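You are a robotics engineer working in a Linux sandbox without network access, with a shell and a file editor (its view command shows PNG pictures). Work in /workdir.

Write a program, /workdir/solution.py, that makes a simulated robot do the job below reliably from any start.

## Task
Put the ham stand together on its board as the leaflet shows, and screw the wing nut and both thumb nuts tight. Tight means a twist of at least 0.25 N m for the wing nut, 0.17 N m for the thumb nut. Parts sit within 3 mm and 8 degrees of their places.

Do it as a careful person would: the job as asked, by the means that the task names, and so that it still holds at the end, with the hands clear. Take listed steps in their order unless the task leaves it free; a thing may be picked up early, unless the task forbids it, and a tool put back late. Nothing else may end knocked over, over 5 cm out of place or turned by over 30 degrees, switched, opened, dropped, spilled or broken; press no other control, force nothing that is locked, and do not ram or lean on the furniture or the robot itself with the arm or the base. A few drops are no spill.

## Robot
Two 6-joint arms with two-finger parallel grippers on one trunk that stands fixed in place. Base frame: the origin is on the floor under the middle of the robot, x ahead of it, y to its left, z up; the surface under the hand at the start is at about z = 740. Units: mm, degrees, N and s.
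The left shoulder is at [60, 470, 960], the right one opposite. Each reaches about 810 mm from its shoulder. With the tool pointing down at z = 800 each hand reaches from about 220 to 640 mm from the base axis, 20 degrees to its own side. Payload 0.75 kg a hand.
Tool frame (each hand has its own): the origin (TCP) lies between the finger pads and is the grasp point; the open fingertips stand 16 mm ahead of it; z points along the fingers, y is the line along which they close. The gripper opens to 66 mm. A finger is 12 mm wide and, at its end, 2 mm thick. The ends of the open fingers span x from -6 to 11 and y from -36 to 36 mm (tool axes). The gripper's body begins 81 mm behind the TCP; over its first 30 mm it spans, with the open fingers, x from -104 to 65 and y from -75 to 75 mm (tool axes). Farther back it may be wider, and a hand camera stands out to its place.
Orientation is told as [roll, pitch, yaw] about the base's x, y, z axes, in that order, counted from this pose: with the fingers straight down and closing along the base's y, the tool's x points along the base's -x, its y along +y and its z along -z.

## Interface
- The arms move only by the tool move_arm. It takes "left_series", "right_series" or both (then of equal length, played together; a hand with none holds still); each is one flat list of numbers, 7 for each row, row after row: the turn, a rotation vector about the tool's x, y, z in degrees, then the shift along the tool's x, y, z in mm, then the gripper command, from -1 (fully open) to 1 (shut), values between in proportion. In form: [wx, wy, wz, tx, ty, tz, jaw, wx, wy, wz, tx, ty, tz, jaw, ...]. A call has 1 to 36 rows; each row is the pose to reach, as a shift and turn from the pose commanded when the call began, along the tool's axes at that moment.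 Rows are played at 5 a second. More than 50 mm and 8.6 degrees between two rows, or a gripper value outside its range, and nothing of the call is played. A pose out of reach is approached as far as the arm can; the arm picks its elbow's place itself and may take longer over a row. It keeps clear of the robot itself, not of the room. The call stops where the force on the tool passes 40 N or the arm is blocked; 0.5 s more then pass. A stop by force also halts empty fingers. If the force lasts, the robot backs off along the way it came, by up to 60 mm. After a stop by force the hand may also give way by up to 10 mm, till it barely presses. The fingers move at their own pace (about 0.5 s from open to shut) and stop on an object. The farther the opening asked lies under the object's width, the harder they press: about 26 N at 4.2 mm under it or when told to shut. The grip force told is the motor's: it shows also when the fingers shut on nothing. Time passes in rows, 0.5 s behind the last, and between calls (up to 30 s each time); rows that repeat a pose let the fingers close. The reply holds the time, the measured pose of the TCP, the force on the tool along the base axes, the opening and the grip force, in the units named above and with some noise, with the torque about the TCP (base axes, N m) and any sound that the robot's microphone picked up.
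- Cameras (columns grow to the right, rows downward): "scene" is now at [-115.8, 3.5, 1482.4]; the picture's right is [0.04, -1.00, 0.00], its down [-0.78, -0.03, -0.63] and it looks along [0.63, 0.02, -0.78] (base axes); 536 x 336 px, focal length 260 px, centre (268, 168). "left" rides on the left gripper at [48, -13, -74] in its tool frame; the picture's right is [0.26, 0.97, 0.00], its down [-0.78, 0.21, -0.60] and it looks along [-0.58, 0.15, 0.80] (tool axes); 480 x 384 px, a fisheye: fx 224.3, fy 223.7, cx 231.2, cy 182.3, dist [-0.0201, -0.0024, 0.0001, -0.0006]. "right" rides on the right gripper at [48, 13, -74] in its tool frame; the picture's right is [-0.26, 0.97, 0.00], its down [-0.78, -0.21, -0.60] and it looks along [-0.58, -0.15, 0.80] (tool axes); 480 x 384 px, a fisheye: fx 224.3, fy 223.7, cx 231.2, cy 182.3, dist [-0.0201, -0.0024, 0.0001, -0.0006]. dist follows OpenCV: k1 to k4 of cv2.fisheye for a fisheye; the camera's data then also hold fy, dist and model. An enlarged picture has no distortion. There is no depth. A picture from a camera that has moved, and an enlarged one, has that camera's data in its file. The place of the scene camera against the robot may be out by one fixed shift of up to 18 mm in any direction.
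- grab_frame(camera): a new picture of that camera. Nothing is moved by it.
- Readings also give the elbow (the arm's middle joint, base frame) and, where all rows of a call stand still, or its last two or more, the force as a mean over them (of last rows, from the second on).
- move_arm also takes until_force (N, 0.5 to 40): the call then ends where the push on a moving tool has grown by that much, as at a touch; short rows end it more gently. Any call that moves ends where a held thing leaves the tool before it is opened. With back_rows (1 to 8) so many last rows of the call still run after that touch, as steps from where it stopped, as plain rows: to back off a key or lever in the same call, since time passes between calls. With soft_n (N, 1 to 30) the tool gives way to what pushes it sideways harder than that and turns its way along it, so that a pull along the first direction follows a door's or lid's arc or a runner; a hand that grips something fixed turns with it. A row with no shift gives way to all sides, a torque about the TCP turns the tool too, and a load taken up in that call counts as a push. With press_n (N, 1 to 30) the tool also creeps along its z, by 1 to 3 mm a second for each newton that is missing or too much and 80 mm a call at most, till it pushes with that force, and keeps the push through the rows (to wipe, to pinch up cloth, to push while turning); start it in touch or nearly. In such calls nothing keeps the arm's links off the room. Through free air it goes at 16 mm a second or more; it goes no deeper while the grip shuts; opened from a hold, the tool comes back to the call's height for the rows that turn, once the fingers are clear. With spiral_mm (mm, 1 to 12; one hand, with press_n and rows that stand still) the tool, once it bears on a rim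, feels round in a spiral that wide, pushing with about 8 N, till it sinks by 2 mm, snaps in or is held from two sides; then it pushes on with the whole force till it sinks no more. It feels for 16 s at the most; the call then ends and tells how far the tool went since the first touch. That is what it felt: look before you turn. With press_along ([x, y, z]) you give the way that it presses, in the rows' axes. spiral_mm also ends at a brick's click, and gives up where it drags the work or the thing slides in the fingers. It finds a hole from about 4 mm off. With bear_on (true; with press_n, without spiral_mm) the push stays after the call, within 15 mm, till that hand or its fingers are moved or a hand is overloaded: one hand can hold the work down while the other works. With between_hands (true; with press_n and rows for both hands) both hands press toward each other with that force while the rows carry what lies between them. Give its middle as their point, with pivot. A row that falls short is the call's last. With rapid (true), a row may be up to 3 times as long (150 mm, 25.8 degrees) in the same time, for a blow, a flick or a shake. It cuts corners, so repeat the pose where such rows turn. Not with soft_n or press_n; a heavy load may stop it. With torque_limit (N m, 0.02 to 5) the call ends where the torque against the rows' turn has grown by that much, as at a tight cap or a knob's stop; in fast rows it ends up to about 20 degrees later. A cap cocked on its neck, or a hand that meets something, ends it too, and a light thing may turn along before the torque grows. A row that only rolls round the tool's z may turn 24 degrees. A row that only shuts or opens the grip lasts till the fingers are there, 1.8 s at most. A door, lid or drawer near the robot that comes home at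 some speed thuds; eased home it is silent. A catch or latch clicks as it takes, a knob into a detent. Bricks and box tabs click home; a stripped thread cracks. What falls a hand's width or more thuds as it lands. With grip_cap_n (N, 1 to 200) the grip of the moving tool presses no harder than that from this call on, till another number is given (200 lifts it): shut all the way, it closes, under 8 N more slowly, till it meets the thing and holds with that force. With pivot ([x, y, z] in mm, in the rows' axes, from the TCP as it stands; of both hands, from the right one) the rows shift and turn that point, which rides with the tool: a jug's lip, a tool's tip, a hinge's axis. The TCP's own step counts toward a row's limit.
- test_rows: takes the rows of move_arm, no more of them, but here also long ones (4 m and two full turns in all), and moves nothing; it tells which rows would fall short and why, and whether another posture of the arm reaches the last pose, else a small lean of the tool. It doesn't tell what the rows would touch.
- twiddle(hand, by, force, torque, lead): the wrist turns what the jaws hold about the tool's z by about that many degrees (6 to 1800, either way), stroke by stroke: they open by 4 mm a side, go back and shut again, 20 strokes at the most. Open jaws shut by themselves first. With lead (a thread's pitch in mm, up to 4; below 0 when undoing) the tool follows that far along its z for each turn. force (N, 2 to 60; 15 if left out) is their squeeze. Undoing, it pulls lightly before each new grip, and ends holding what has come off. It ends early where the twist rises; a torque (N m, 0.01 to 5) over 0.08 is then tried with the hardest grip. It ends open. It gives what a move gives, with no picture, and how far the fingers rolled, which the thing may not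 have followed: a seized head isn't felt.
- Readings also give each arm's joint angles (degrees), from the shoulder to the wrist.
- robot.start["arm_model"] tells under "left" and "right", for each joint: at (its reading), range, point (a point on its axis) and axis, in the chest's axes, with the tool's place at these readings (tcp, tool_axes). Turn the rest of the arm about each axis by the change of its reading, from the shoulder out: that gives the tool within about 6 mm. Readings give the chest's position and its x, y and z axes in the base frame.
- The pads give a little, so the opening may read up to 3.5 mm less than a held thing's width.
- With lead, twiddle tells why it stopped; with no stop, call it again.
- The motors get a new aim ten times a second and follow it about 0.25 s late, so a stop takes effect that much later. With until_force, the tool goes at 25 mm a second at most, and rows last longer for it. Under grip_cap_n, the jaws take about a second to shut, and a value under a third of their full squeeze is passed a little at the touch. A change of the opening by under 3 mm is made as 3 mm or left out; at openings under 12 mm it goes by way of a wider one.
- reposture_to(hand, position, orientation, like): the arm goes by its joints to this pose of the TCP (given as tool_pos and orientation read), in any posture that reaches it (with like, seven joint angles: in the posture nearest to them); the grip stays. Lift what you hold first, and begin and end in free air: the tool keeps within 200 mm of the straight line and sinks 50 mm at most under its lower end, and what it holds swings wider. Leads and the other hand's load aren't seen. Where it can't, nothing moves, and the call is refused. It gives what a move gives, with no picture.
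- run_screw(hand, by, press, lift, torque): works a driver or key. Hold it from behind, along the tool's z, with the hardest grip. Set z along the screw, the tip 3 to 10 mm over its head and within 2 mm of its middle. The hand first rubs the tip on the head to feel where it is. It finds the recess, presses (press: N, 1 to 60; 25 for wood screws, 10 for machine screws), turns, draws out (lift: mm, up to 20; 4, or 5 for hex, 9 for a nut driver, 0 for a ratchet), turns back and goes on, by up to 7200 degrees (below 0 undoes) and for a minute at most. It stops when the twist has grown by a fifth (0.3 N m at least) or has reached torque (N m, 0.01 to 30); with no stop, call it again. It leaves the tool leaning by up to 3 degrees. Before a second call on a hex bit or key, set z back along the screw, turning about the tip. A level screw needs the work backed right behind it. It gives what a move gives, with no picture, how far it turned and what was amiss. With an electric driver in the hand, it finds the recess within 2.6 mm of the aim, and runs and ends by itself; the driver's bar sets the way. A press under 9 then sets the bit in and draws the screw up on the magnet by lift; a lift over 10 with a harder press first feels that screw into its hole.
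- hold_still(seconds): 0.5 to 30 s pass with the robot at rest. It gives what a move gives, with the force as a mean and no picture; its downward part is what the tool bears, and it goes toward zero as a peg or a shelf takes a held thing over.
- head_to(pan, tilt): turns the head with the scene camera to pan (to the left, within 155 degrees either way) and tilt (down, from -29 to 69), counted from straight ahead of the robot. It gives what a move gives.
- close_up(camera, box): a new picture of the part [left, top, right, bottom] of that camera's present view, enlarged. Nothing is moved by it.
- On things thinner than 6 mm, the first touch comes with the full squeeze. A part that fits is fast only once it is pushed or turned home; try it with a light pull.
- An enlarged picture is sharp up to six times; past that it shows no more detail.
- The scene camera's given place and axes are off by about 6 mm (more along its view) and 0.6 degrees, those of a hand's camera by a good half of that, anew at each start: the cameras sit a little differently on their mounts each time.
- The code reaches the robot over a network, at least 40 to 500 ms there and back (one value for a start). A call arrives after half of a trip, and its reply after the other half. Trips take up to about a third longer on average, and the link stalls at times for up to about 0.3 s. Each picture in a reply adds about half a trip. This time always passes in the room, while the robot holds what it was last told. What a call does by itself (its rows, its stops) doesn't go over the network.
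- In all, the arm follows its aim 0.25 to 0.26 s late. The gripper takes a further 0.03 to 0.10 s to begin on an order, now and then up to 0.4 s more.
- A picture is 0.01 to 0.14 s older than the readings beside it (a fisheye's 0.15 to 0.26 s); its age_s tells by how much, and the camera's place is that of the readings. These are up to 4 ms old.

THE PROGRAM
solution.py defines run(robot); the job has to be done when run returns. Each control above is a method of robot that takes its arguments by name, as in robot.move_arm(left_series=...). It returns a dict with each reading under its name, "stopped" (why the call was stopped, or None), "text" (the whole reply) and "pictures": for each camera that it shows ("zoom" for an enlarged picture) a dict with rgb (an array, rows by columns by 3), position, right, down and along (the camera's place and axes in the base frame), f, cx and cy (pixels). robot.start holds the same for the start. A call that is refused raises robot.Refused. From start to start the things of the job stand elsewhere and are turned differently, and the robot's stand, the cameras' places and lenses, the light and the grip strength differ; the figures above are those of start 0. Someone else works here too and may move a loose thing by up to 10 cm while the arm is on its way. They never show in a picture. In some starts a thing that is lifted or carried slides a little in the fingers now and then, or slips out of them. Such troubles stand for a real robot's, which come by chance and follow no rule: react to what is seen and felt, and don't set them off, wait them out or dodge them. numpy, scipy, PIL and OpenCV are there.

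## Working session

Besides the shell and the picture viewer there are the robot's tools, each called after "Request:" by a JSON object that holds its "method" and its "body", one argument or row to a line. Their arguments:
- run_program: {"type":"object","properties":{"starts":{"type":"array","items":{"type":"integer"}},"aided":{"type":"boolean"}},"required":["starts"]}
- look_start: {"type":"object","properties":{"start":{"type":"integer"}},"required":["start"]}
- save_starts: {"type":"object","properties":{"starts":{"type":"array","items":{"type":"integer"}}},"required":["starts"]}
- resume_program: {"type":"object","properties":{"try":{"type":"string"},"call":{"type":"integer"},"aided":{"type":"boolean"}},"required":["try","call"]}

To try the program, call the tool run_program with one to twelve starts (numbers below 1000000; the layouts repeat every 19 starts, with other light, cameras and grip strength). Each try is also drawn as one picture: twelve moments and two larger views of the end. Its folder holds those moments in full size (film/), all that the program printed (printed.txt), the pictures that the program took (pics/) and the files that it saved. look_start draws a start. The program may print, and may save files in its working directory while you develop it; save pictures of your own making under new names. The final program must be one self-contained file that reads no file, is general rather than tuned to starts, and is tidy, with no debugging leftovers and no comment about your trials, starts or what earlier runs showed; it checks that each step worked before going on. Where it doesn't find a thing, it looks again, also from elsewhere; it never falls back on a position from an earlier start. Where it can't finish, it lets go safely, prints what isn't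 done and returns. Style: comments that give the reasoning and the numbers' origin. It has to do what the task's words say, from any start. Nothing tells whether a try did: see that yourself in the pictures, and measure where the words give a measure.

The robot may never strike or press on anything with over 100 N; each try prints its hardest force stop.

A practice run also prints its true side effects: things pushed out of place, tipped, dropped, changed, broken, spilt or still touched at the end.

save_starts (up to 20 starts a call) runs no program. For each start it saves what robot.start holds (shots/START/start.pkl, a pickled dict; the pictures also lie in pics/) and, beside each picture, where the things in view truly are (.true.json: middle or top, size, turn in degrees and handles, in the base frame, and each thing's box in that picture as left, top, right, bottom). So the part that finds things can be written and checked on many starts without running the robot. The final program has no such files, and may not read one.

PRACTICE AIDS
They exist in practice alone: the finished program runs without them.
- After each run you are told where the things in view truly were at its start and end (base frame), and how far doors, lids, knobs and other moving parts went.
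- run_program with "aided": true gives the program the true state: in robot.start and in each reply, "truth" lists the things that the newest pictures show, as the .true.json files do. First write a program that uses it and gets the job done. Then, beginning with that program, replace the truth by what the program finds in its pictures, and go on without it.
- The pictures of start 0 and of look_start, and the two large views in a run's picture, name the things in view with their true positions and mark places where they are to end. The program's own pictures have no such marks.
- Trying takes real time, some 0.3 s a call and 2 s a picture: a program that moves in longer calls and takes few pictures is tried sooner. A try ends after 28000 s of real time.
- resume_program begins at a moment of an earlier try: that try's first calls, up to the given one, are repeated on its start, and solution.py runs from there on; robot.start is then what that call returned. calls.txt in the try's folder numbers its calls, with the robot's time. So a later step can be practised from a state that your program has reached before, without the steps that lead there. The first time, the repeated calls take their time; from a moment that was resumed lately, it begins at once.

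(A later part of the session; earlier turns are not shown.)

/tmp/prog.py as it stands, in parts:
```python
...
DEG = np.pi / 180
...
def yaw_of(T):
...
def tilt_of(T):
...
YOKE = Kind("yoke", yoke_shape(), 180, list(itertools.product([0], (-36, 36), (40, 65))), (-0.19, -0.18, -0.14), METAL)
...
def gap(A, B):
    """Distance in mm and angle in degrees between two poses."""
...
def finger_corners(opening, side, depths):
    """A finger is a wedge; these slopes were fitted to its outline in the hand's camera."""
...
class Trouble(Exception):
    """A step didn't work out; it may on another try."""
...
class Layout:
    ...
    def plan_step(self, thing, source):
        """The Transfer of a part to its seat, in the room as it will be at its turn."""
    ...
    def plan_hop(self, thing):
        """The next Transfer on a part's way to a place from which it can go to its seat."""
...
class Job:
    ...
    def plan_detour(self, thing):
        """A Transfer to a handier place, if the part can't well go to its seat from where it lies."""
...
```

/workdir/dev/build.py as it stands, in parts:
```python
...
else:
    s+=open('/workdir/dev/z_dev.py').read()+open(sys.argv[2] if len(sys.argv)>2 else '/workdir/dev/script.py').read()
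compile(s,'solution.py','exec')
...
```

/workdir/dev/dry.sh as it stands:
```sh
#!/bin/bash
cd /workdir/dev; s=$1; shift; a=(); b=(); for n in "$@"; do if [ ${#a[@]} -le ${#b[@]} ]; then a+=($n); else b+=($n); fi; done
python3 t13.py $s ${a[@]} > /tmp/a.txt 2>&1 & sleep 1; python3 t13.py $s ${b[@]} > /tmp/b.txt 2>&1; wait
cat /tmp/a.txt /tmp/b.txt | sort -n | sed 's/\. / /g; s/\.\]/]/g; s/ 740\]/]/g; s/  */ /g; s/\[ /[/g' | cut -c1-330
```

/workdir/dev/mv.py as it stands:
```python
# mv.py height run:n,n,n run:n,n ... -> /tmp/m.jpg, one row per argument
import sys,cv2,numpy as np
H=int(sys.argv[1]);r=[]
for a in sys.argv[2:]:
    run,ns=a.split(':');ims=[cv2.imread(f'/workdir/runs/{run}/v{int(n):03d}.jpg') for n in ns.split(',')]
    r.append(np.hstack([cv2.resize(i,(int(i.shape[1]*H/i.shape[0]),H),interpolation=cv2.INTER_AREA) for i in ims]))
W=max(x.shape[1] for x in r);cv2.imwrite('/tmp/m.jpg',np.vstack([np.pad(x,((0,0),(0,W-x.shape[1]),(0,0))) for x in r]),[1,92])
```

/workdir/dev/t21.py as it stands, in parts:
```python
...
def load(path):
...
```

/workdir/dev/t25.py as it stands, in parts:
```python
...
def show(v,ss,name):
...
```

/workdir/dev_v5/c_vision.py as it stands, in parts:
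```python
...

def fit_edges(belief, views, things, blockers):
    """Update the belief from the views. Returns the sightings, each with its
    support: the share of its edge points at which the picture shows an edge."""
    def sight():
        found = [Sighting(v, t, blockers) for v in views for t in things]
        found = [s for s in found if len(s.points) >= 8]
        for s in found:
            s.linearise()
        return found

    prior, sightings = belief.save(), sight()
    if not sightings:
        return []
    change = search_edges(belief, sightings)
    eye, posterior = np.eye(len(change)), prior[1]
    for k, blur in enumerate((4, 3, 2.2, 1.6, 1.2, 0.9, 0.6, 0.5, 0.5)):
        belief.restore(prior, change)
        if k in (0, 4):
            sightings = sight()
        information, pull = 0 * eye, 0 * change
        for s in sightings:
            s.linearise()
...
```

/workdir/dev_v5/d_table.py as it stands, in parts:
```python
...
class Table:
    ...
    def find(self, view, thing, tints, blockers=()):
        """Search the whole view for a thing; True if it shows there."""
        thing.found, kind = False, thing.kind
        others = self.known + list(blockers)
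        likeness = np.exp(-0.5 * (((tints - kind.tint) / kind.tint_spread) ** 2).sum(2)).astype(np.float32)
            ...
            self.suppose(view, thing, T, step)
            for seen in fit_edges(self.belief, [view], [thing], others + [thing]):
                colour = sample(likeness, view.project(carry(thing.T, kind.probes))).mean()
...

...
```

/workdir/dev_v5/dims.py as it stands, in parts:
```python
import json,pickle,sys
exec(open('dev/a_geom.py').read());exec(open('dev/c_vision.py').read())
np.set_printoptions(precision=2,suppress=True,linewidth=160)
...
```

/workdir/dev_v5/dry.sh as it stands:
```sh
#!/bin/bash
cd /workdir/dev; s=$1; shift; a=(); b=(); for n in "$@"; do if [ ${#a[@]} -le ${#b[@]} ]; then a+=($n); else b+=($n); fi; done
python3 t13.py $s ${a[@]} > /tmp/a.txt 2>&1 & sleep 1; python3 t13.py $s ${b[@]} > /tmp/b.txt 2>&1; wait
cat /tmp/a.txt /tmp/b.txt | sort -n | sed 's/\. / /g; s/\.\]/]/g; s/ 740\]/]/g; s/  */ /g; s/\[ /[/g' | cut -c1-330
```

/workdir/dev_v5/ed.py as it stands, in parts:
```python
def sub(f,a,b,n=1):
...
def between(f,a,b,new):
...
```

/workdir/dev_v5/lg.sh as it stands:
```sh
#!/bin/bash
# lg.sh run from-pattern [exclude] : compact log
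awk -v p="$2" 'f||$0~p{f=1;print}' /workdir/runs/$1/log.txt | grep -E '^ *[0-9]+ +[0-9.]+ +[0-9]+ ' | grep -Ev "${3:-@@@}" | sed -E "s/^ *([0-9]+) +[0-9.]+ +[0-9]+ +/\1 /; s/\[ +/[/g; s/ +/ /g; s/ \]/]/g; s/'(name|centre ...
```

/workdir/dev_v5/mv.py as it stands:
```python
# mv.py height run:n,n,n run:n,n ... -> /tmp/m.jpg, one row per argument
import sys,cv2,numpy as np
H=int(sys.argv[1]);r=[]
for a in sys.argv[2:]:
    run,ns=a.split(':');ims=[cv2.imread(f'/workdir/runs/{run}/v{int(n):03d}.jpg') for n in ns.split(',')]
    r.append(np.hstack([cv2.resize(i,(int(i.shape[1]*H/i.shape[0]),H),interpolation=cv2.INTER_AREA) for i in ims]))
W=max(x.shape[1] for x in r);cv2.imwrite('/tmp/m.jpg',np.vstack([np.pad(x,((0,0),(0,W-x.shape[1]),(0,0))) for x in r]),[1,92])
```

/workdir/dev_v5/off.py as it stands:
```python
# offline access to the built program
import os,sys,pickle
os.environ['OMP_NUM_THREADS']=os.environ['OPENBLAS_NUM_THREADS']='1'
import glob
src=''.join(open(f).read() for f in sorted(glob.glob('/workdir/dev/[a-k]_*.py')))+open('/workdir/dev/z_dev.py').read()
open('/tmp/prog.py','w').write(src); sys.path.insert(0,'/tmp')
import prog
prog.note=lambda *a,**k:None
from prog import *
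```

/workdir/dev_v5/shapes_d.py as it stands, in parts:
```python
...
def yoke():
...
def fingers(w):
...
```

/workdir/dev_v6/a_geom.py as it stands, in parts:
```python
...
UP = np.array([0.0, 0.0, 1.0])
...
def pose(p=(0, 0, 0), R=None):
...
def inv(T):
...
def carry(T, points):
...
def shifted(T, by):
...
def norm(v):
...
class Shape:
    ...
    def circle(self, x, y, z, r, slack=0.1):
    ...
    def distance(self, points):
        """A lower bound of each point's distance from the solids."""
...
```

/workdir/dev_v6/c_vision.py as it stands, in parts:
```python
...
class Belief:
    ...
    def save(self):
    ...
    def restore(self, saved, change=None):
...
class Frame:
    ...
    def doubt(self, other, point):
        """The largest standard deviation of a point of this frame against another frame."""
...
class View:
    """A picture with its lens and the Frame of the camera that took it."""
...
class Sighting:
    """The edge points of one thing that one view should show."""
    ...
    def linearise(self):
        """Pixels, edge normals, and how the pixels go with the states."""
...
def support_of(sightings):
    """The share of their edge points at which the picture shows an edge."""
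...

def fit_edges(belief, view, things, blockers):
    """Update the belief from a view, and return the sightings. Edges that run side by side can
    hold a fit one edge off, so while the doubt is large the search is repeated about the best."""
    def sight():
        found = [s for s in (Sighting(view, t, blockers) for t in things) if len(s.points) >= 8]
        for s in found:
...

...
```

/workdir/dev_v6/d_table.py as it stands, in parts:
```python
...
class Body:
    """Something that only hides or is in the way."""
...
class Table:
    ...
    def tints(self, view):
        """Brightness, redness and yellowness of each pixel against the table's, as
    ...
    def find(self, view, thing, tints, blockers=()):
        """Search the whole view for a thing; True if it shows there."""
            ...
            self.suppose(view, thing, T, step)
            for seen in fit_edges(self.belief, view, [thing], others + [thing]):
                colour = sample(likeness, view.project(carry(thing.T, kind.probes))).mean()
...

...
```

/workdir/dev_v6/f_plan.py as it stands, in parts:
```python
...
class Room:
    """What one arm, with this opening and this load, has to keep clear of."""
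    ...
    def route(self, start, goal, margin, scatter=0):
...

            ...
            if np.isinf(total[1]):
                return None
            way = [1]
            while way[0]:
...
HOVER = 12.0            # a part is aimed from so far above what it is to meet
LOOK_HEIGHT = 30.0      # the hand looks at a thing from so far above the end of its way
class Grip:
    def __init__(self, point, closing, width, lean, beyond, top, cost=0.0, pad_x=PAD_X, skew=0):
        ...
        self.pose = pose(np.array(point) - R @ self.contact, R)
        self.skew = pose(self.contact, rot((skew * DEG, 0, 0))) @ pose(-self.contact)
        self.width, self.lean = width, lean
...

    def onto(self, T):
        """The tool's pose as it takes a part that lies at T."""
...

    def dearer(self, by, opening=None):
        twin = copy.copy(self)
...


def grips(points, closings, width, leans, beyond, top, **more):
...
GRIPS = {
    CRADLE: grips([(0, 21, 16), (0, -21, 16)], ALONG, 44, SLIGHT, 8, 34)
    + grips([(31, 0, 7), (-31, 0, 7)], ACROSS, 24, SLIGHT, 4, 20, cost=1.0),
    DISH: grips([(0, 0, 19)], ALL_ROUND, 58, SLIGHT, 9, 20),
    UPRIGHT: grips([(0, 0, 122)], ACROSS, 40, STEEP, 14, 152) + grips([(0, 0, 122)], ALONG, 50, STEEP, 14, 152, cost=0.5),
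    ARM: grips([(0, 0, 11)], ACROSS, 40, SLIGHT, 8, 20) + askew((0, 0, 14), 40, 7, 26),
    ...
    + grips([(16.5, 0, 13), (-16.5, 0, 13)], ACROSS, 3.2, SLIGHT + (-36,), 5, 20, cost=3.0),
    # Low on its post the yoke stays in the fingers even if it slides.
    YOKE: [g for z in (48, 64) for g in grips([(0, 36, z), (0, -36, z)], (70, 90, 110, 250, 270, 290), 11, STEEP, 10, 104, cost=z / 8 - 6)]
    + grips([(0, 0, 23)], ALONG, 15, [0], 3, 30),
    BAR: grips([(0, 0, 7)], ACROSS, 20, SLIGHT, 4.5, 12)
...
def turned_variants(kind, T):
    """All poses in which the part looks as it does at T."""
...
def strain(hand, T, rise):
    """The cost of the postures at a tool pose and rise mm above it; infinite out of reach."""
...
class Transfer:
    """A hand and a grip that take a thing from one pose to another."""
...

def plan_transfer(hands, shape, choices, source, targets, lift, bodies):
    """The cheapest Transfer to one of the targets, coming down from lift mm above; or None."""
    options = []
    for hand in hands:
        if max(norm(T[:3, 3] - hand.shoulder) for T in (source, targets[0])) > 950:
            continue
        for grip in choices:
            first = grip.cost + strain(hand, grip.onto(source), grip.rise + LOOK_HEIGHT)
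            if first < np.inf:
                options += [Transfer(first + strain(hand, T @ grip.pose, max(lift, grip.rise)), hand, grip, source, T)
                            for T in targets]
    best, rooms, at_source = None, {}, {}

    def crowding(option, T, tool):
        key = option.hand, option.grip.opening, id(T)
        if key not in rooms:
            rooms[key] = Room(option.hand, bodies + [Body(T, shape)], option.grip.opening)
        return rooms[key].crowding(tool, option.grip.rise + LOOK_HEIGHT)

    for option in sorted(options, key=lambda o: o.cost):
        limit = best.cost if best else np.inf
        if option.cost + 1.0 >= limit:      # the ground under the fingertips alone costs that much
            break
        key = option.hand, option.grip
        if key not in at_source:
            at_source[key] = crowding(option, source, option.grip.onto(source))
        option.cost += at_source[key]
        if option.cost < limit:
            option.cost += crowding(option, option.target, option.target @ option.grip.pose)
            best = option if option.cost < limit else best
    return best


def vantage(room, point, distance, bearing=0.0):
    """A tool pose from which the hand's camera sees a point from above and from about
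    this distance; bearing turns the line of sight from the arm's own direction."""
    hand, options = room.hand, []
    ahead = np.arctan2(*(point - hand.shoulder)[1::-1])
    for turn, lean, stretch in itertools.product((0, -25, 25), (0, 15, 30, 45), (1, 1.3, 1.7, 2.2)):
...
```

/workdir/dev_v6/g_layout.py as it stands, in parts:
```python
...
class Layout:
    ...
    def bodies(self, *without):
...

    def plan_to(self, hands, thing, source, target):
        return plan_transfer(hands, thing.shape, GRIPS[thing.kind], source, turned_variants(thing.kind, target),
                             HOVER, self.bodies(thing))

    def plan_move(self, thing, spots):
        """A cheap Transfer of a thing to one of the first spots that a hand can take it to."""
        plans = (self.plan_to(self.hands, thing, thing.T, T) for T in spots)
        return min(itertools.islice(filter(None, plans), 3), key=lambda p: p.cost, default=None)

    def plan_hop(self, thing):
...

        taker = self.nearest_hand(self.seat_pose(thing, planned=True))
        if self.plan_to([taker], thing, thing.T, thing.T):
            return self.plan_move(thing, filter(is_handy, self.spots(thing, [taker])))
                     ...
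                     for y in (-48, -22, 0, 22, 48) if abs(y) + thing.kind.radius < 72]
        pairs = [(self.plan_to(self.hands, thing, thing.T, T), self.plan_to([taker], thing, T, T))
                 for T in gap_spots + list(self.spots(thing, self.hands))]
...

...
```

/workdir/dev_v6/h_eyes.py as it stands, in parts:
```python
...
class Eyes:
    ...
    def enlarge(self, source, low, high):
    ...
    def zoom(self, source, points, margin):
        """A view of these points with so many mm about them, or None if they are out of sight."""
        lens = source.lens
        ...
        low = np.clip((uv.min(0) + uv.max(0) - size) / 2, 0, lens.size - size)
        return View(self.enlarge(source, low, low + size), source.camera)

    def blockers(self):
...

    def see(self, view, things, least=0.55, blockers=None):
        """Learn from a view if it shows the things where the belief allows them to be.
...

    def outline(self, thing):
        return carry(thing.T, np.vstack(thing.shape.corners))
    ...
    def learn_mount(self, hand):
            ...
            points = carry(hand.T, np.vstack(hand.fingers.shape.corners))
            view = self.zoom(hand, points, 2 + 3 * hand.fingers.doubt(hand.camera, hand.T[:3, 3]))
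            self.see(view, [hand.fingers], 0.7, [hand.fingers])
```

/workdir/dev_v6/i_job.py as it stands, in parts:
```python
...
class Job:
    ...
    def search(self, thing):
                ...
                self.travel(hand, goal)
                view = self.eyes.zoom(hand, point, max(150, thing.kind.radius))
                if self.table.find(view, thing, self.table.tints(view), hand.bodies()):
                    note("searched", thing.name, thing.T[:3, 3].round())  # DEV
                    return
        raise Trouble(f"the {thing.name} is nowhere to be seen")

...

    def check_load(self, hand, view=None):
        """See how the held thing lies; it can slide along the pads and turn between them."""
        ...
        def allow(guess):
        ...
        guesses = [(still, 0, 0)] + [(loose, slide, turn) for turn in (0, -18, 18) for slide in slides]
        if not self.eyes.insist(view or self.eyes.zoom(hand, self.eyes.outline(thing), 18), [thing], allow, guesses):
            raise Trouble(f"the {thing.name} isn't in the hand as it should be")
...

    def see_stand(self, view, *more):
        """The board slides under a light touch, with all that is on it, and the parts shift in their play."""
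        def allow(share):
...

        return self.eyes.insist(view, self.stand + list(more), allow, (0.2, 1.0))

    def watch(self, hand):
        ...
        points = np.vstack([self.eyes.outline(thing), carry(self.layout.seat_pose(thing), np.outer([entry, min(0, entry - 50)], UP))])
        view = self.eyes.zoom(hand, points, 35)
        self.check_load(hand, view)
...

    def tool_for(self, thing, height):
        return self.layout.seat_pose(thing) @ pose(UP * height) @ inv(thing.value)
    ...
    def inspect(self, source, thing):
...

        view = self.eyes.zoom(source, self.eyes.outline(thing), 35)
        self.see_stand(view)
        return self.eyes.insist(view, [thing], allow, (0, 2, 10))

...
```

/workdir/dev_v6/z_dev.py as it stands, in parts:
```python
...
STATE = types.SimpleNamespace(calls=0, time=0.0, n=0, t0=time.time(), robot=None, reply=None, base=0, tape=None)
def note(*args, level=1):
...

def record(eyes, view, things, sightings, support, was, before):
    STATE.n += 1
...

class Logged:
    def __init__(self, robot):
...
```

```bash
cd /workdir/dev; cat ed.py; python3 - <<'EOF'
from ed import *
# --- views as lists, joint fits
sub('c_vision.py','''def fit_edges(belief, view, things, blockers):
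    """Update the belief from a view, and return''','''def fit_edges(belief, views, things, blockers):
    """Update the belief from views, and return''')
sub('c_vision.py','(Sighting(view, t, blockers) for t in things)','(Sighting(v, t, blockers) for v in views for t in things)')
sub('d_table.py','fit_edges(self.belief, view, [thing]','fit_edges(self.belief, [view], [thing]')
sub('h_eyes.py','''"""A view of these points with so many mm about them, or None if they are out of sight."""''','''"""A list with one view of these points and so many mm about them; empty if they are out of sight."""''')
sub('h_eyes.py','''< 0.2:
            return None''','''< 0.2:
            return []''')
sub('h_eyes.py','return View(self.enlarge(source, low, low + size), source.camera)','return [View(self.enlarge(source, low, low + size), source.camera)]')
between('h_eyes.py','    def see(self','    def outline','''    def see(self, views, things, least=0.55, blockers=None):
        """Learn from views if they show the things where the belief allows them to be.
        Returns the support, or 0 if they don't show."""
        before = self.belief.save()
        was = [t.T for t in things]  # DEV
        sightings = fit_edges(self.belief, views, things, blockers or self.blockers())
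        support = support_of(sightings)
        record(self, views, things, sightings, support, was, before)  # DEV
        if support < least:
            self.belief.restore(before)
            return 0.0
        return support

    def insist(self, views, things, allow, guesses, good=0.72):
        """See the things after allow(guess) has let them move, with ever bolder guesses until one
        fits well. A bolder one has to do clearly better to be kept. Returns the best support."""
        before = self.belief.save()
        best, kept = 0.0, before
        for guess in guesses:
            allow(guess)
            support = self.see(views, things)
            if support > best + 0.06:
                best, kept = support, self.belief.save()
            self.belief.restore(before)
            if support > good:
                break
        self.belief.restore(kept)
        return best

''')
sub('h_eyes.py','''            view = self.zoom(hand, points, 2 + 3 * hand.fingers.doubt(hand.camera, hand.T[:3, 3]))
            self.see(view, ''','''            views = self.zoom(hand, points, 2 + 3 * hand.fingers.doubt(hand.camera, hand.T[:3, 3]))
            self.see(views, ''')
sub('i_job.py','''                view = self.eyes.zoom(hand, point, max(150, thing.kind.radius))
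                if self.table.find(view, thing, self.table.tints(view), hand.bodies()):
                    note("searched", thing.name, thing.T[:3, 3].round())  # DEV
                    return
''','''                for view in self.eyes.zoom(hand, point, max(150, thing.kind.radius)):
                    if self.table.find(view, thing, self.table.tints(view), hand.bodies()):
                        note("searched", thing.name, thing.T[:3, 3].round())  # DEV
                        return
''')
sub('i_job.py','def check_load(self, hand, view=None):','def check_load(self, hand, views=None):')
sub('i_job.py','self.eyes.insist(view or self.eyes.zoom','self.eyes.insist(views or self.eyes.zoom')
sub('i_job.py','def see_stand(self, view, *more):','def see_stand(self, views):')
sub('i_job.py','self.eyes.insist(view, self.stand + list(more), allow','self.eyes.insist(views, self.stand, allow')
between('i_job.py','        view = self.eyes.zoom(hand, points, 35)','    def tool_for','''        near, far = self.eyes.zoom(hand, points, 35), self.eyes.zoom(self.eyes, points, 20)
        stand_shows = any([self.see_stand(near), self.see_stand(far)])
        self.check_load(hand, near + far)
        if not stand_shows:
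            raise Trouble("the stand is out of sight")

''')
sub('i_job.py','''        view = self.eyes.zoom(source, self.eyes.outline(thing), 35)
        self.see_stand(view)
        return self.eyes.insist(view, ''','''        views = self.eyes.zoom(source, self.eyes.outline(thing), 35)
        self.see_stand(views)
        return self.eyes.insist(views, ''')
between('z_dev.py','def record(','class Logged','''def record(eyes, views, things, sightings, support, was, before):
    if not views:
        return
    STATE.n += 1
    ims, sources = [], []
    for view in views:
        source = next((h.side for h in eyes.hands if h.camera is view.camera), "scene")
        im = np.clip(view.rgb, 0, 255).astype(np.uint8)[..., ::-1].copy()
        im = cv2.resize(im, None, fx=1.5, fy=1.5, interpolation=cv2.INTER_CUBIC)
        for s in sightings:
            if s.view is view:
                s.linearise()
                for (u, v), k in zip(s.uv, s.matched):
                    cv2.circle(im, (int(((u + .5) * 1.5 - .5) * 16), int(((v + .5) * 1.5 - .5) * 16)), 16, (255, 255, 0) if k > .5 else (255, 0, 255), -1, cv2.LINE_AA, 4)
        cv2.putText(im, f"{STATE.n} {source} {things[0].name} {support:.2f}", (5, 20), 0, .7, (255, 255, 255), 2)
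        ims.append(im); sources.append(source)
    h = max(i.shape[0] for i in ims)
    cv2.imwrite(f"v{STATE.n:03d}.jpg", np.hstack([np.pad(i, ((0, h - i.shape[0]), (0, 0), (0, 0))) for i in ims]), [cv2.IMWRITE_JPEG_QUALITY, 85])
    after = eyes.belief.save()
    rel = lambda: [inv(views[0].camera.T) @ t.T for t in things]
    b = rel(); eyes.belief.restore(before); a = rel(); eyes.belief.restore(after)
    note(f"v{STATE.n}", "+".join(sources), f"{support:.2f}", " ".join(f"{s.thing.name}:{len(s.points)}:{s.matched.mean():.2f}" for s in sightings),
         "moved", np.array(gap(a[0], b[0])), level=3)


''')
# --- grips: clearance, sweep, yoke
sub('f_plan.py','''        self.skew = pose(self.contact''','''        tips = carry(self.pose, finger_corners(width, 1, [0]))
        self.pose = shifted(self.pose, UP * max(0.0, 2.5 - tips[:, 2].min()))     # a leaning finger dips one corner
        self.skew = pose(self.contact''')
sub('f_plan.py','''    def dearer(self''','''    def can_close(self, tool, bodies):
        """Whether the fingertips meet nothing else, such as a tray's rim, on their way to the part."""
        points = carry(tool, [corner for opening in np.arange(self.width, self.opening, 3)
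                              for side in (-1, 1) for corner in finger_corners(opening, side, (0, 4))])
        return all(body.shape.distance(carry(inv(body.T), points)).min() > 0.3 for body in bodies)

    def dearer(self''')
between('f_plan.py','    # Low on its post the yoke','    + grips([(0, 0, 23)]','''    # Low on its post the yoke stays in the fingers even if it slides. From straight above they would hide it.
    YOKE: [g for z in (48, 64) for leans, cost in (((30, 45, 55, 65, 75), 0.0), ((15,), 1.5), ((0, -20, -40), 4.0))
           for g in grips([(0, 36, z), (0, -36, z)], (70, 90, 110, 250, 270, 290), 11, leans, 10, 104, cost=cost + z / 8 - 6)]
''')
between('f_plan.py','def plan_transfer','def vantage','''def plan_transfer(hands, shape, choices, source, targets, lift, bodies):
    """The cheapest Transfer to one of the targets, coming down from lift mm above; or None."""
    def tool(grip, T):
        return grip.onto(T) if T is source else T @ grip.pose

    options = []
    for hand in hands:
        if max(norm(T[:3, 3] - hand.shoulder) for T in (source, targets[0])) > 950:
            continue
        for grip in choices:
            first = grip.cost + strain(hand, tool(grip, source), grip.rise + LOOK_HEIGHT)
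            if first < np.inf:
                options += [Transfer(first + strain(hand, tool(grip, T), max(lift, grip.rise)), hand, grip, source, T)
                            for T in targets]
    best, rooms, at_source = None, {}, {}

    def crowding(hand, grip, T):
        key = hand, grip.opening, id(T)
        if key not in rooms:
            rooms[key] = Room(hand, bodies + [Body(T, shape)], grip.opening)
        cost = rooms[key].crowding(tool(grip, T), grip.rise + LOOK_HEIGHT)
        return cost if cost < np.inf and grip.can_close(tool(grip, T), bodies) else np.inf

    for option in sorted(options, key=lambda o: o.cost):
        limit = best.cost if best else np.inf
        if option.cost + 1.0 >= limit:      # the ground under the fingertips alone costs that much
            break
        key = option.hand, option.grip
        if key not in at_source:
            at_source[key] = crowding(*key, source)
        option.cost += at_source[key]
        if option.cost < limit:
            option.cost += crowding(*key, option.target)
            best = option if option.cost < limit else best
    return best


''')
sub('g_layout.py','''    def plan_move(self''','''    def plan_grip(self, hand, thing, T):
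        """How a hand would take a thing that lay at T."""
        return plan_transfer([hand], thing.shape, GRIPS[thing.kind], T, [T], HOVER, self.bodies(thing))

    def plan_move(self''')
sub('g_layout.py','if self.plan_to([taker], thing, thing.T, thing.T):','if self.plan_grip(taker, thing, thing.T):')
sub('g_layout.py','self.plan_to([taker], thing, T, T))','self.plan_grip(taker, thing, T))')
sub('g_layout.py','''    def plan_to(self, hands, thing, source, target):
        return plan_transfer(hands, thing.shape, GRIPS[thing.kind], source, turned_variants(thing.kind, target),
                             HOVER, self.bodies(thing))''','''    def plan_to(self, thing, target):
        return plan_transfer(self.hands, thing.shape, GRIPS[thing.kind], thing.T, turned_variants(thing.kind, target),
                             HOVER, self.bodies(thing))''')
sub('g_layout.py','self.plan_to(self.hands, thing, thing.T, T)','self.plan_to(thing, T)',0)
EOF
grep -n "plan_to\|plan_grip" *.py | grep -v '^t[0-9]'; sed -n 1,200p a_geom.py
```

```text
def sub(f,a,b,n=1):
    f='/workdir/dev/'+f; s=open(f).read(); assert a in s,(f,a); open(f,'w').write(s.replace(a,b) if n==0 else s.replace(a,b,n))
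def between(f,a,b,new):
    f='/workdir/dev/'+f; s=open(f).read(); i=s.index(a); j=s.index(b,i) if b else len(s); open(f,'w').write(s[:i]+new+s[j:])
g_layout.py:110:    def plan_to(self, thing, target):
g_layout.py:114:    def plan_grip(self, hand, thing, T):
g_layout.py:120:        plans = (self.plan_to(thing, T) for T in spots)
g_layout.py:130:        if self.plan_grip(taker, thing, thing.T):
g_layout.py:135:        pairs = [(self.plan_to(thing, T), self.plan_grip(taker, thing, T))
import collections
import contextlib
import copy
import functools
import itertools

import cv2
import numpy as np
from scipy.sparse.csgraph import dijkstra
from scipy.spatial import ConvexHull
from scipy.spatial.transform import Rotation

DEG = np.pi / 180
UP = np.array([0.0, 0.0, 1.0])
TABLE_Z = 740.0


# ---------------------------------------------------------------------------
# Poses: 4 x 4 matrices, mm and radians
# ---------------------------------------------------------------------------
def pose(p=(0, 0, 0), R=None):
    T = np.eye(4)
    T[:3, 3] = p
    if R is not None:
        T[:3, :3] = R
    return T


def rot(vector):
    return cv2.Rodrigues(np.asarray(vector, float))[0]


def rotvec(R):
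    return Rotation.from_matrix(R[:3, :3]).as_rotvec()


def flat(x=0.0, y=0.0, z=0.0, yaw=0.0):
    """The pose of something that stands upright."""
    return pose((x, y, z), rot(UP * yaw))


def inv(T):
    return pose(-T[:3, :3].T @ T[:3, 3], T[:3, :3].T)


def carry(T, points):
    return np.asarray(points, float) @ T[:3, :3].T + T[:3, 3]


def shifted(T, by):
    return pose(by) @ T


def yaw_of(T):
    return np.arctan2(T[1, 0], T[0, 0])


def tilt_of(T):
    return np.arccos(np.clip(T[2, 2], -1, 1))


def wrap(angle, period=2 * np.pi):
    return (angle + period / 2) % period - period / 2


def norm(v):
    return np.linalg.norm(v, axis=-1)


def adjoint(T):
    """Takes a small motion (shift, turn) in the axes of T to the base frame."""
    A = np.zeros((6, 6))
    A[:3, :3] = A[3:, 3:] = T[:3, :3]
    A[:3, 3:] = np.cross(T[:3, 3], T[:3, :3].T).T
    return A


def motion_of(point):
    """Takes a small motion in the base frame to the shift of this point."""
    return np.c_[np.eye(3), np.cross(point, np.eye(3))]


def spread(xy, z, tilt, yaw):
    """Six standard deviations of a pose, given in mm and degrees."""
    return np.array([xy, xy, z, tilt * DEG, tilt * DEG, yaw * DEG])


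# ---------------------------------------------------------------------------
# Shapes: convex solids (they hide and they collide) and the edges a camera sees
# ---------------------------------------------------------------------------
class Shape:
    """Each edge carries a slack: how far, in mm, it may show off its drawn place."""

    def __init__(self):
        self.solids, self.corners = [], []
        self.lines, self.circles, self.mantles = [], [], []

    def solid(self, points, slack=None):
        """The hull of these points; with a slack, its creases are edges too."""
        points = np.array(points, float)
        hull = ConvexHull(points)
        self.solids.append(np.unique(hull.equations.round(4), axis=0))
        self.corners.append(points[hull.vertices])
        if slack:
            for i, near in enumerate(hull.neighbors):
                for k, j in enumerate(near):
                    if i < j and hull.equations[i, :3] @ hull.equations[j, :3] < 0.98:
                        self.line(*points[np.delete(hull.simplices[i], k)], slack)

    def box(self, xs, ys, zs, slack=None):
        self.solid(list(itertools.product(xs, ys, zs)), slack)

    def line(self, a, b, slack=0.1):
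        self.lines.append([*a, *b, slack])

    def rectangle(self, xs, ys, z, slack=0.1):
        for x in xs:
            self.line((x, ys[0], z), (x, ys[1], z), slack)
        for y in ys:
            self.line((xs[0], y, z), (xs[1], y, z), slack)

    def circle(self, x, y, z, r, slack=0.1):
        self.circles.append((x, y, z, r, slack))

    def post(self, x, y, zs, rs, slack=0.15):
        """An upright cylinder or cone; its outline depends on the viewpoint."""
        rs = np.broadcast_to(rs, 2)
        self.solid([(x + r * np.cos(a), y + r * np.sin(a), z)
                    for z, r in zip(zs, rs) for a in np.arange(12) * np.pi / 6])
        if slack:
            self.mantles.append((x, y, *zs, *rs, slack))

    def edges(self, eye, step):
        """Points on the edges as seen from eye: place, direction, slack."""
        lines = list(self.lines)
        for x, y, z0, z1, r0, r1, slack in self.mantles:
            d = eye - (x, y, z0)
            lean = (r0 + (r1 - r0) * d[2] / (z1 - z0)) / np.hypot(d[0], d[1])
            for side in (-1, 1) if abs(lean) < 0.9 else ():
                a = np.arctan2(d[1], d[0]) + side * np.arccos(lean)
                c, s = np.cos(a), np.sin(a)
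                lines.append([x + r0 * c, y + r0 * s, z0, x + r1 * c, y + r1 * s, z1, slack])
        rows = [np.zeros((0, 7))]
        for line in np.array(lines):
            a, d = line[:3], line[3:6] - line[:3]
            n = int(round(norm(d) / (step * max(1.0, 2 * line[6]))))
            if n:
                t = (np.arange(n)[:, None] + 0.5) / n
                rows.append(np.c_[a + t * d, np.tile([*d / norm(d), line[6]], (n, 1))])
        for x, y, z, r, slack in self.circles:
            n = max(8, int(9 * r / step))
            a = np.arange(n) * 2 * np.pi / n
            c, s, one = np.cos(a), np.sin(a), np.ones(n)
            rows.append(np.c_[x + r * c, y + r * s, z * one, -s, c, 0 * one, slack * one])
        rows = np.vstack(rows)
        return rows[:, :3], rows[:, 3:6], rows[:, 6]

    def hides(self, eye, points, grown):
        """Which lines of sight pass through the solids, each grown by so many mm."""
        hidden = np.zeros(len(points), bool)
        for planes in self.solids:
            start = planes[:, :3] @ eye + planes[:, 3] - grown
            rate = (points - eye) @ planes[:, :3].T
            t = -start / np.where(abs(rate) < 1e-9, 1e-9, rate)
            enter = np.where(rate <= -1e-9, t, 0).max(1)
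            leave = np.where(rate > -1e-9, t, 1).min(1)
            hidden |= enter < np.minimum(leave, 1)
        return hidden

    def distance(self, points):
        """A lower bound of each point's distance from the solids."""
        return np.min([(points @ s[:, :3].T + s[:, 3]).max(1) for s in self.solids], axis=0)
```

```bash
cd /workdir/dev
time ./dry.sh 0 $(seq 0 18)
```

```text
0 50s cla:r0w20c4[340 -555 ] drag:l55w8c4+r0w8c2[344 2]-89 cra:r12w24c10 dis:l0w58c2 upr:l0w40c1 arm:l0w40c3 win:l0w17c4 cla:r0w20c4[323 -60 770] cla:l12w20c5[430 300 746] thu:r0w24c3[297 -61 770] thu:l12w24c5[490 300 746] thu:r0w24c4[297 -61 770] thu:l12w24c4[400 390 746] yok:r30w11c2 cla:l0w20c2 thu:l0w24c3 thu:l0w24c3
1 44s drag:l55w8c4+r0w8c2[315 75]-88 cra:r0w44c5 dis:l0w58c2 upr:l0w40c1 arm:l0w40c3 win:l0w17c4 cla:r12w20c6[317 13 770] cla:l0w20c4[385 405 746] thu:r0w24c5[269 11 770] thu:l0w24c3[505 345] thu:r0w24c7[269 11 770] thu:l0w24c3[505 390] yok:r45w11c2 cla:l0w20c2 thu:l0w24c2 thu:l0w24c2
2 44s drag:l55w8c4+r0w8c2[345 0]-89 cra:r12w44c4 dis:l0w58c2 upr:l0w40c1 arm:l0w40c3 win:l-24w17c5[505 345 746] win:l0w17c4 cla:r12w20c4[324 -62 770] cla:l12w20c5[430 300 746] thu:r0w24c5[298 -63 770] thu:l12w24c5[340 330] thu:r0w24c5[298 -63 770] thu:l12w24c5[490 300 746] yok:r30w11c2 cla:l0w20c2 thu:l0w24c3 thu:l0w24c3
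3 50s cla:r0w20c4[520 -555 ] drag:l55w8c4+r0w8c2[348 3]-88 cra:r12w44c4 dis:l0w58c2 upr:l0w40c1 arm:l0w40c3 win:l0w17c4 cla:r0w20c3[328 -60 770] cla:l12w20c5[430 300 746] thu:r0w24c3[302 -61 770] thu:l12w24c4[400 345 746] thu:r12w24c3[302 -61 770] thu:l12w24c4[370 390 746] yok:r30w11c2 cla:l0w20c2 thu:l0w24c3 thu:l0w24c3
4 67s drag:l55w8c4+r0w8c3[303 88]-90 cra:r0w44c4 dis:l0w58c2 upr:l0w40c1 arm:l0w40c4 win:l0w17c4 cla:r12w20c6[325 26 770] cla:l0w20c4[385 405 746] thu:r0w24c4[255 26 770] thu:l0w24c3[385 450 746] thu:r12w24c4[255 26 770] thu:l0w24c3[445 450 746] yok:r45w11c2 cla:l0w20c3 thu:l0w24c3 thu:l0w24c3
5 54s cla:r0w20c4[430 -300 746] drag:l55w8c4+r15w8c6[360 77]-91 cra:r-12w44c5 dis:l0w58c1 upr:l0w40c1 arm:l0w40c3 win:l36w17c8[430 375 746] win:l0w17c4 cla:r0w20c4[337 15 770] cla:l0w20c4[415 405 746] thu:r12w24c5[311 16 770] thu:l0w24c3[475 375 746] thu:r12w24c4[311 16 770] thu:l0w24c4[475 420 746] yok:r55w11c3 cla:l0w20c2 thu:
6 50s drag:l55w8c4+r0w8c2[307 69]-90 cra:r12w44c4 dis:l0w58c1 upr:l0w40c1 arm:l0w40c3 win:l0w17c4 cla:r0w20c7[285 7 770] cla:l0w20c3[385 405 746] thu:r12w24c4[259 7 770] thu:l0w24c3[385 495 746] thu:r12w24c5[259 7 770] thu:l0w24c4[370 540 746] yok:r45w11c2 cla:l0w20c2 thu:l0w24c3 thu:l0w24c3
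7 57s drag:l55w8c4+r0w8c2[349 3]-87 cra:r12w44c4 dis:l0w58c2 upr:l0w40c1 arm:l0w40c3 win:l0w17c4 cla:r12w20c5[330 -60 770] cla:l12w20c5[430 300 746] thu:r0w24c4[304 -61 770] thu:l12w24c5[445 345 746] thu:r12w24c4[304 -61 770] thu:l12w24c5[505 345 746] yok:r30w11c2 cla:l0w20c3 thu:l0w24c3 thu:l0w24c3
8 48s cla:r0w20c6[265 -150 ] drag:l55w8c4+r0w8c2[358 32]-82 cra:r12w44c4 dis:l0w58c2 upr:l0w40c1 arm:l0w40c2 win:l0w17c4 thu:r12w24c4[319 -36 770] thu:l12w24c4[385 360 746] thu:r0w24c4[319 -36 770] thu:l12w24c4[445 360 746] yok:r45w11c2 cla:l24w20c6 thu:l0w24c2 thu:l0w24c2
9 54s drag:l55w8c4+r0w8c2[343 4]-89 cra:r12w44c4 dis:l0w58c2 upr:l0w40c1 arm:l0w40c2 win:l0w17c4 cla:r12w20c5[322 -58 770] cla:l12w20c5[430 300 746] thu:r0w24c4[296 -59 770] thu:l12w24c5[445 345 746] thu:r12w24c4[296 -59 770] thu:l12w24c5[400 375 746] yok:r30w11c2 cla:l0w20c3 thu:l0w24c3 thu:l0w24c3
10 56s drag:l55w8c4+r0w8c2[315 10]-91 cra:r12w44c4 dis:l0w58c2 upr:l0w40c1 arm:l0w40c3 win:l0w17c4 cla:r12w20c5[292 -52 770] cla:l0w20c5[370 345 746] thu:r0w24c3[266 -51 770] thu:l0w24c4[430 315 746] thu:r0w24c4[266 -51 770] thu:l0w24c4[430 360 746] yok:r30w11c2 cla:l0w20c2 thu:l0w24c3 thu:l0w24c3
11 61s drag:l55w8c4+r0w8c2[311 5]-89 cra:r12w44c4 dis:l0w58c2 upr:l0w40c1 arm:l0w40c3 win:l0w17c4 cla:r12w20c5[290 -57 770] cla:l0w20c5[385 300 746] thu:r0w24c4[264 -58 770] thu:l0w24c5[445 315 746] thu:r0w24c4[264 -58 770] thu:l0w24c5[370 390 746] yok:r30w11c2 cla:l0w20c2 thu:l0w24c3 thu:l0w24c3
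12 49s drag:l55w8c4+r0w8c2[308 75]-90 cra:r0w44c4 dis:l0w58c2 upr:l0w40c1 arm:l0w40c3 win:l-12w3.2c6[430 420 746] win:l0w17c4 cla:r0w20nc9[286 13 770] cla:l0w20c3[385 405 746] thu:r0w24c4[260 13 770] thu:l0w24c3[505 390] thu:r12w24c4[260 13 770] thu:l0w24c3[385 450 746] yok:r45w11c2 cla:l0w20c3 thu:l0w24c2 thu:l0w24c3
13 54s thu:r12w24c4[445 -585 ] drag:l55w8c4+r0w8c2[291 -48]-90 cra:r12w44c4 dis:l0w58c2 upr:l0w40c1 arm:l0w40c3 win:l0w17c4 thu:r0w24c4[269 -110 770] thu:l-12w24c6[400 225 746] thu:r0w24c3[269 -110 770] thu:l-12w24c6[400 270 746] yok:r30w11c2 cla:r24w20c4 thu:l0w24c3 thu:l0w24c3
14 13s drag:l15w8c6+r55w8c8[421 -50]54 cra:r0w44c4[295 30] cra:l0w44c6 dis:l24w58c4 upr:l0w40c1[280 0] upr:r0w40c1 arm:l0w40c3[310 60] arm:r-12w40c4 win:l0w41c4[265 0] win:r0w17c4 yok:r30w11c2 cla:r0w20c4 thu:r0w24c3 thu:r0w24c3
15 50s drag:l55w8c4+r0w8c2[356 43]-91 cra:r12w44c4 dis:l0w58c2 upr:l0w40c1 arm:l0w40c3 win:l0w17c4 cla:r12w20c4[333 -19 770] cla:l12w20c4[415 390 746] thu:r0w24c4[307 -18 770] thu:l0w24c4[430 330 746] thu:r0w24c8[307 -18 770] thu:l0w24c4[505 375 746] yok:r45w11c2 cla:l0w20c2 thu:l0w24c3 thu:l0w24c3
16 46s cla:r0w20c6[370 -555 ] drag:l55w8c3+r0w8c2[347 -0]-87 cra:r12w44c4 dis:l24w58c3 upr:l0w40c1 arm:l0w40c3 win:l-12w41c7[505 360 746] win:l0w17c4 cla:r0w20c4[328 -63 770] cla:l12w20c6[430 300 746] thu:r0w24c4[302 -64 770] thu:l12w24c5[490 300 746] thu:r24w24c5[302 -64 770] thu:l12w24c5[490 345 746] yok:r30w11c2 cla:l0w20c2 t
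17 34s drag:l55w8c4+r0w8c2[300 -42]-92 cra:r12w44c4 dis:l0w58c2 upr:l0w40c1 arm:l0w40c3 win:l0w17c4 thu:r0w24c4[250 -102 770] thu:l-12w24c6[400 225 746] thu:r0w24c4[250 -102 770] thu:l-12w24c6[340 300 746] yok:r30w11c2 cla:r24w20c6 thu:l0w24c4 thu:l0w24c3
18 52s drag:l55w8c4+r0w8c2[313 62]-91 cra:r12w44c4 dis:l0w58c2 upr:l0w40c1 arm:l0w40c3 win:l0w17c6 cla:r0w20c7[290 0 770] cla:l0w20c4[385 450 746] thu:r12w24c5[264 1 770] thu:l0w24c3[505 345] thu:r12w24c4[264 1 770] thu:l0w24c3[505 390] yok:r45w11c2 cla:l0w20c2 thu:l0w24c2 thu:l0w24c2
real	7m56.261s
user	15m25.518s
sys	0m0.896s
```

```bash
cd /workdir/dev; cat > t29.py <<'EOF'
from off import *
import glob
def desc(t): return t and f"{t.hand.side[0]}{t.grip.lean}w{t.grip.width}o{t.grip.opening}c{t.cost:.1f} z{t.grip.pose[2,3]:.1f} to {t.target[:3,3].round()}"
for ck in sorted(glob.glob('/workdir/runs/032_start75/ck_[st]*.pkl')):
    if 's5' not in ck and '_t' not in ck: continue
    job=restore(ck,None);tb,L=job.table,job.layout
    for h in job.hands: h.shunned=[]
    w=tb.wing_nut
    print(ck[-12:],carry(inv(tb.trays[0].T),w.T[:3,3]).round(1),round(yaw_of(inv(tb.trays[0].T)@w.T)/DEG),round(tilt_of(w.T)/DEG),desc(L.plan_step(w,w.T)),'|',desc(job.plan_detour(w)))
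job=restore('/workdir/runs/032_start70/ck_s6.pkl',None);tb,L=job.table,job.layout
print(desc(L.plan_step(tb.bar,tb.bar.T)), desc(L.plan_hop(tb.bar)))
job=restore('/workdir/runs/032_start71/ck_s6.pkl',None);tb,L=job.table,job.layout
print(desc(L.plan_step(tb.yoke,tb.yoke.T)))
EOF
python3 t29.py; W=170 ./lg.sh 032_start75 'fetch wing' 'travel|checkpoint|TRUTH' | head -40; cat script.py x1.py res.sh
```

```text
75/ck_s5.pkl [-42.9 -89.    6.3] 12 3 l0w17o31c5.8 z22.6 to [314. 229. 929.] | None
/ck_t211.pkl [-42.7 -88.5   6.8] 13 1 l0w17o31c5.9 z22.6 to [314. 229. 929.] | None
/ck_t236.pkl [-42.1 -88.8   6.9] 13 1 l0w17o31c5.8 z22.6 to [315. 229. 929.] | None
/ck_t263.pkl [-41.9 -88.9   6.9] 13 1 l0w17o31c5.8 z22.6 to [315. 229. 929.] | None
r36w20o34c4.7 z15.9 to [304.  37. 991.] r12w20o34c4.7 z18.0 to [ 284. -105.  769.]
r30w11o30c1.8 z51.1 to [ 372. -115.  912.]
205 fetch wing nut left lean 0 w 17 cost 4.90 [459. 411. 746.] to [314. 229. 929.]
208 v126 left 0.80 wing nut:320:0.80 moved [1.27 2.74]
209 arrive left [-0.1 -0.6 0.6] 0.19 2.20
210 v127 left 0.86 wing nut:355:0.86 moved [0.19 0.29]
211 TROUBLE something is in the way ['fetch', 'take', 'close_in', 'arrive']
223 v128 scene 0.82 board:272:0.82 moved [0.26 0.04]
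224 v129 scene 1.00 tray:52:1.00 moved [0.29 0.15]
225 v130 scene 1.00 tray:65:1.00 moved [0.34 0.09]
226 v131 scene 0.80 yoke:178:0.80 moved [0.63 0.68]
227 v132 scene 0.88 clamp bar:101:0.88 moved [0.3 0.92]
228 v133 scene 0.77 wing nut:59:0.77 moved [0.5 0.34]
229 v134 scene 0.93 thumb nut:55:0.93 moved [0.15 0.01]
230 v135 scene 0.90 thumb nut:51:0.90 moved [0.31 0.05]
231 v136 scene 0.94 board:84:0.92 dish:48:1.00 upright:124:0.94 arm:263:0.93 moved [0.28 0.09]
231 v137 scene 0.94 arm:264:0.94 moved [0.16 0.13]
231 fetch wing nut left lean 0 w 17 cost 5.00 [458. 412. 747.] to [315. 229. 929.]
233 v138 left 0.85 wing nut:334:0.85 moved [0.38 0.45]
234 arrive left [0.4 -0.5 0.6] 0.40 3.70
235 v139 left 0.85 wing nut:367:0.85 moved [0.39 0.29]
236 TROUBLE something is in the way ['fetch', 'take', 'close_in', 'arrive']
248 v140 scene 0.82 board:275:0.82 moved [0.11 0.11]
249 v141 scene 1.00 tray:52:1.00 moved [0.12 0.1]
250 v142 scene 1.00 tray:65:1.00 moved [0.18 0.08]
251 v143 scene 0.80 yoke:178:0.80 moved [0.16 0.2]
252 v144 scene 0.89 clamp bar:103:0.89 moved [0.29 0.08]
253 v145 scene 0.77 wing nut:57:0.77 moved [0.08 0.14]
254 v146 scene 0.93 thumb nut:55:0.93 moved [0.15 0.01]
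255 v147 scene 0.90 thumb nut:51:0.90 moved [0.16 0.05]
256 v148 scene 0.95 board:83:0.92 dish:48:0.98 upright:125:0.96 arm:264:0.95 moved [0.14 0.08]
256 v149 scene 0.95 arm:264:0.95 moved [0.11 0.06]
256 fetch wing nut left lean 0 w 17 cost 7.60 [458. 412. 747.] to [315. 229. 929.]
258 v150 left 0.80 wing nut:315:0.80 moved [0.8 0.16]
259 arrive left [0.4 -0.5 -0.1] 0.22 2.80
260 v151 left 0.85 wing nut:354:0.85 moved [0.21 0.08]
261 arrive left [0.1 0.2 0.3] 0.34 2.80
262 v152 left 0.86 wing nut:363:0.86 moved [0.29 0.12]
262 grasp wing nut miss [0.55 0.41 -0.13] 0.29
263 width 22.10 of 17 30.20
263 TROUBLE the grip on the wing nut failed ['fetch', 'take', 'close_in']
270 v153 scene 0.87 board:182:0.93 cradle:272:0.81 dish:96:0.91 moved [0.26 0.01]


def script(robot):
    _run(robot)


def script(robot):
    global Job
    job = resumed(robot, "RUNS")
    Job = lambda robot: job
    _run(robot)
#!/bin/bash
# res.sh 'run-glob/ck_name.pkl' : dev build that resumes from that checkpoint
sed "s#RUNS#$1#" /workdir/dev/x1.py > /tmp/x1.py; python3 /workdir/dev/build.py dev /tmp/x1.py
```

```bash
cd /workdir; python3 dev/mv.py 560 032_start75:126,127,152,129; python3 - <<'EOF'
import json,glob
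for f in sorted(glob.glob('/workdir/shots/18/pics/*scene*.true.json')):
    for t in json.load(open(f)):
        print({k:v for k,v in t.items() if k!='box'})
EOF
```

```text
Traceback (most recent call last):
  File "<stdin>", line 4, in <module>
AttributeError: 'str' object has no attribute 'items'
```

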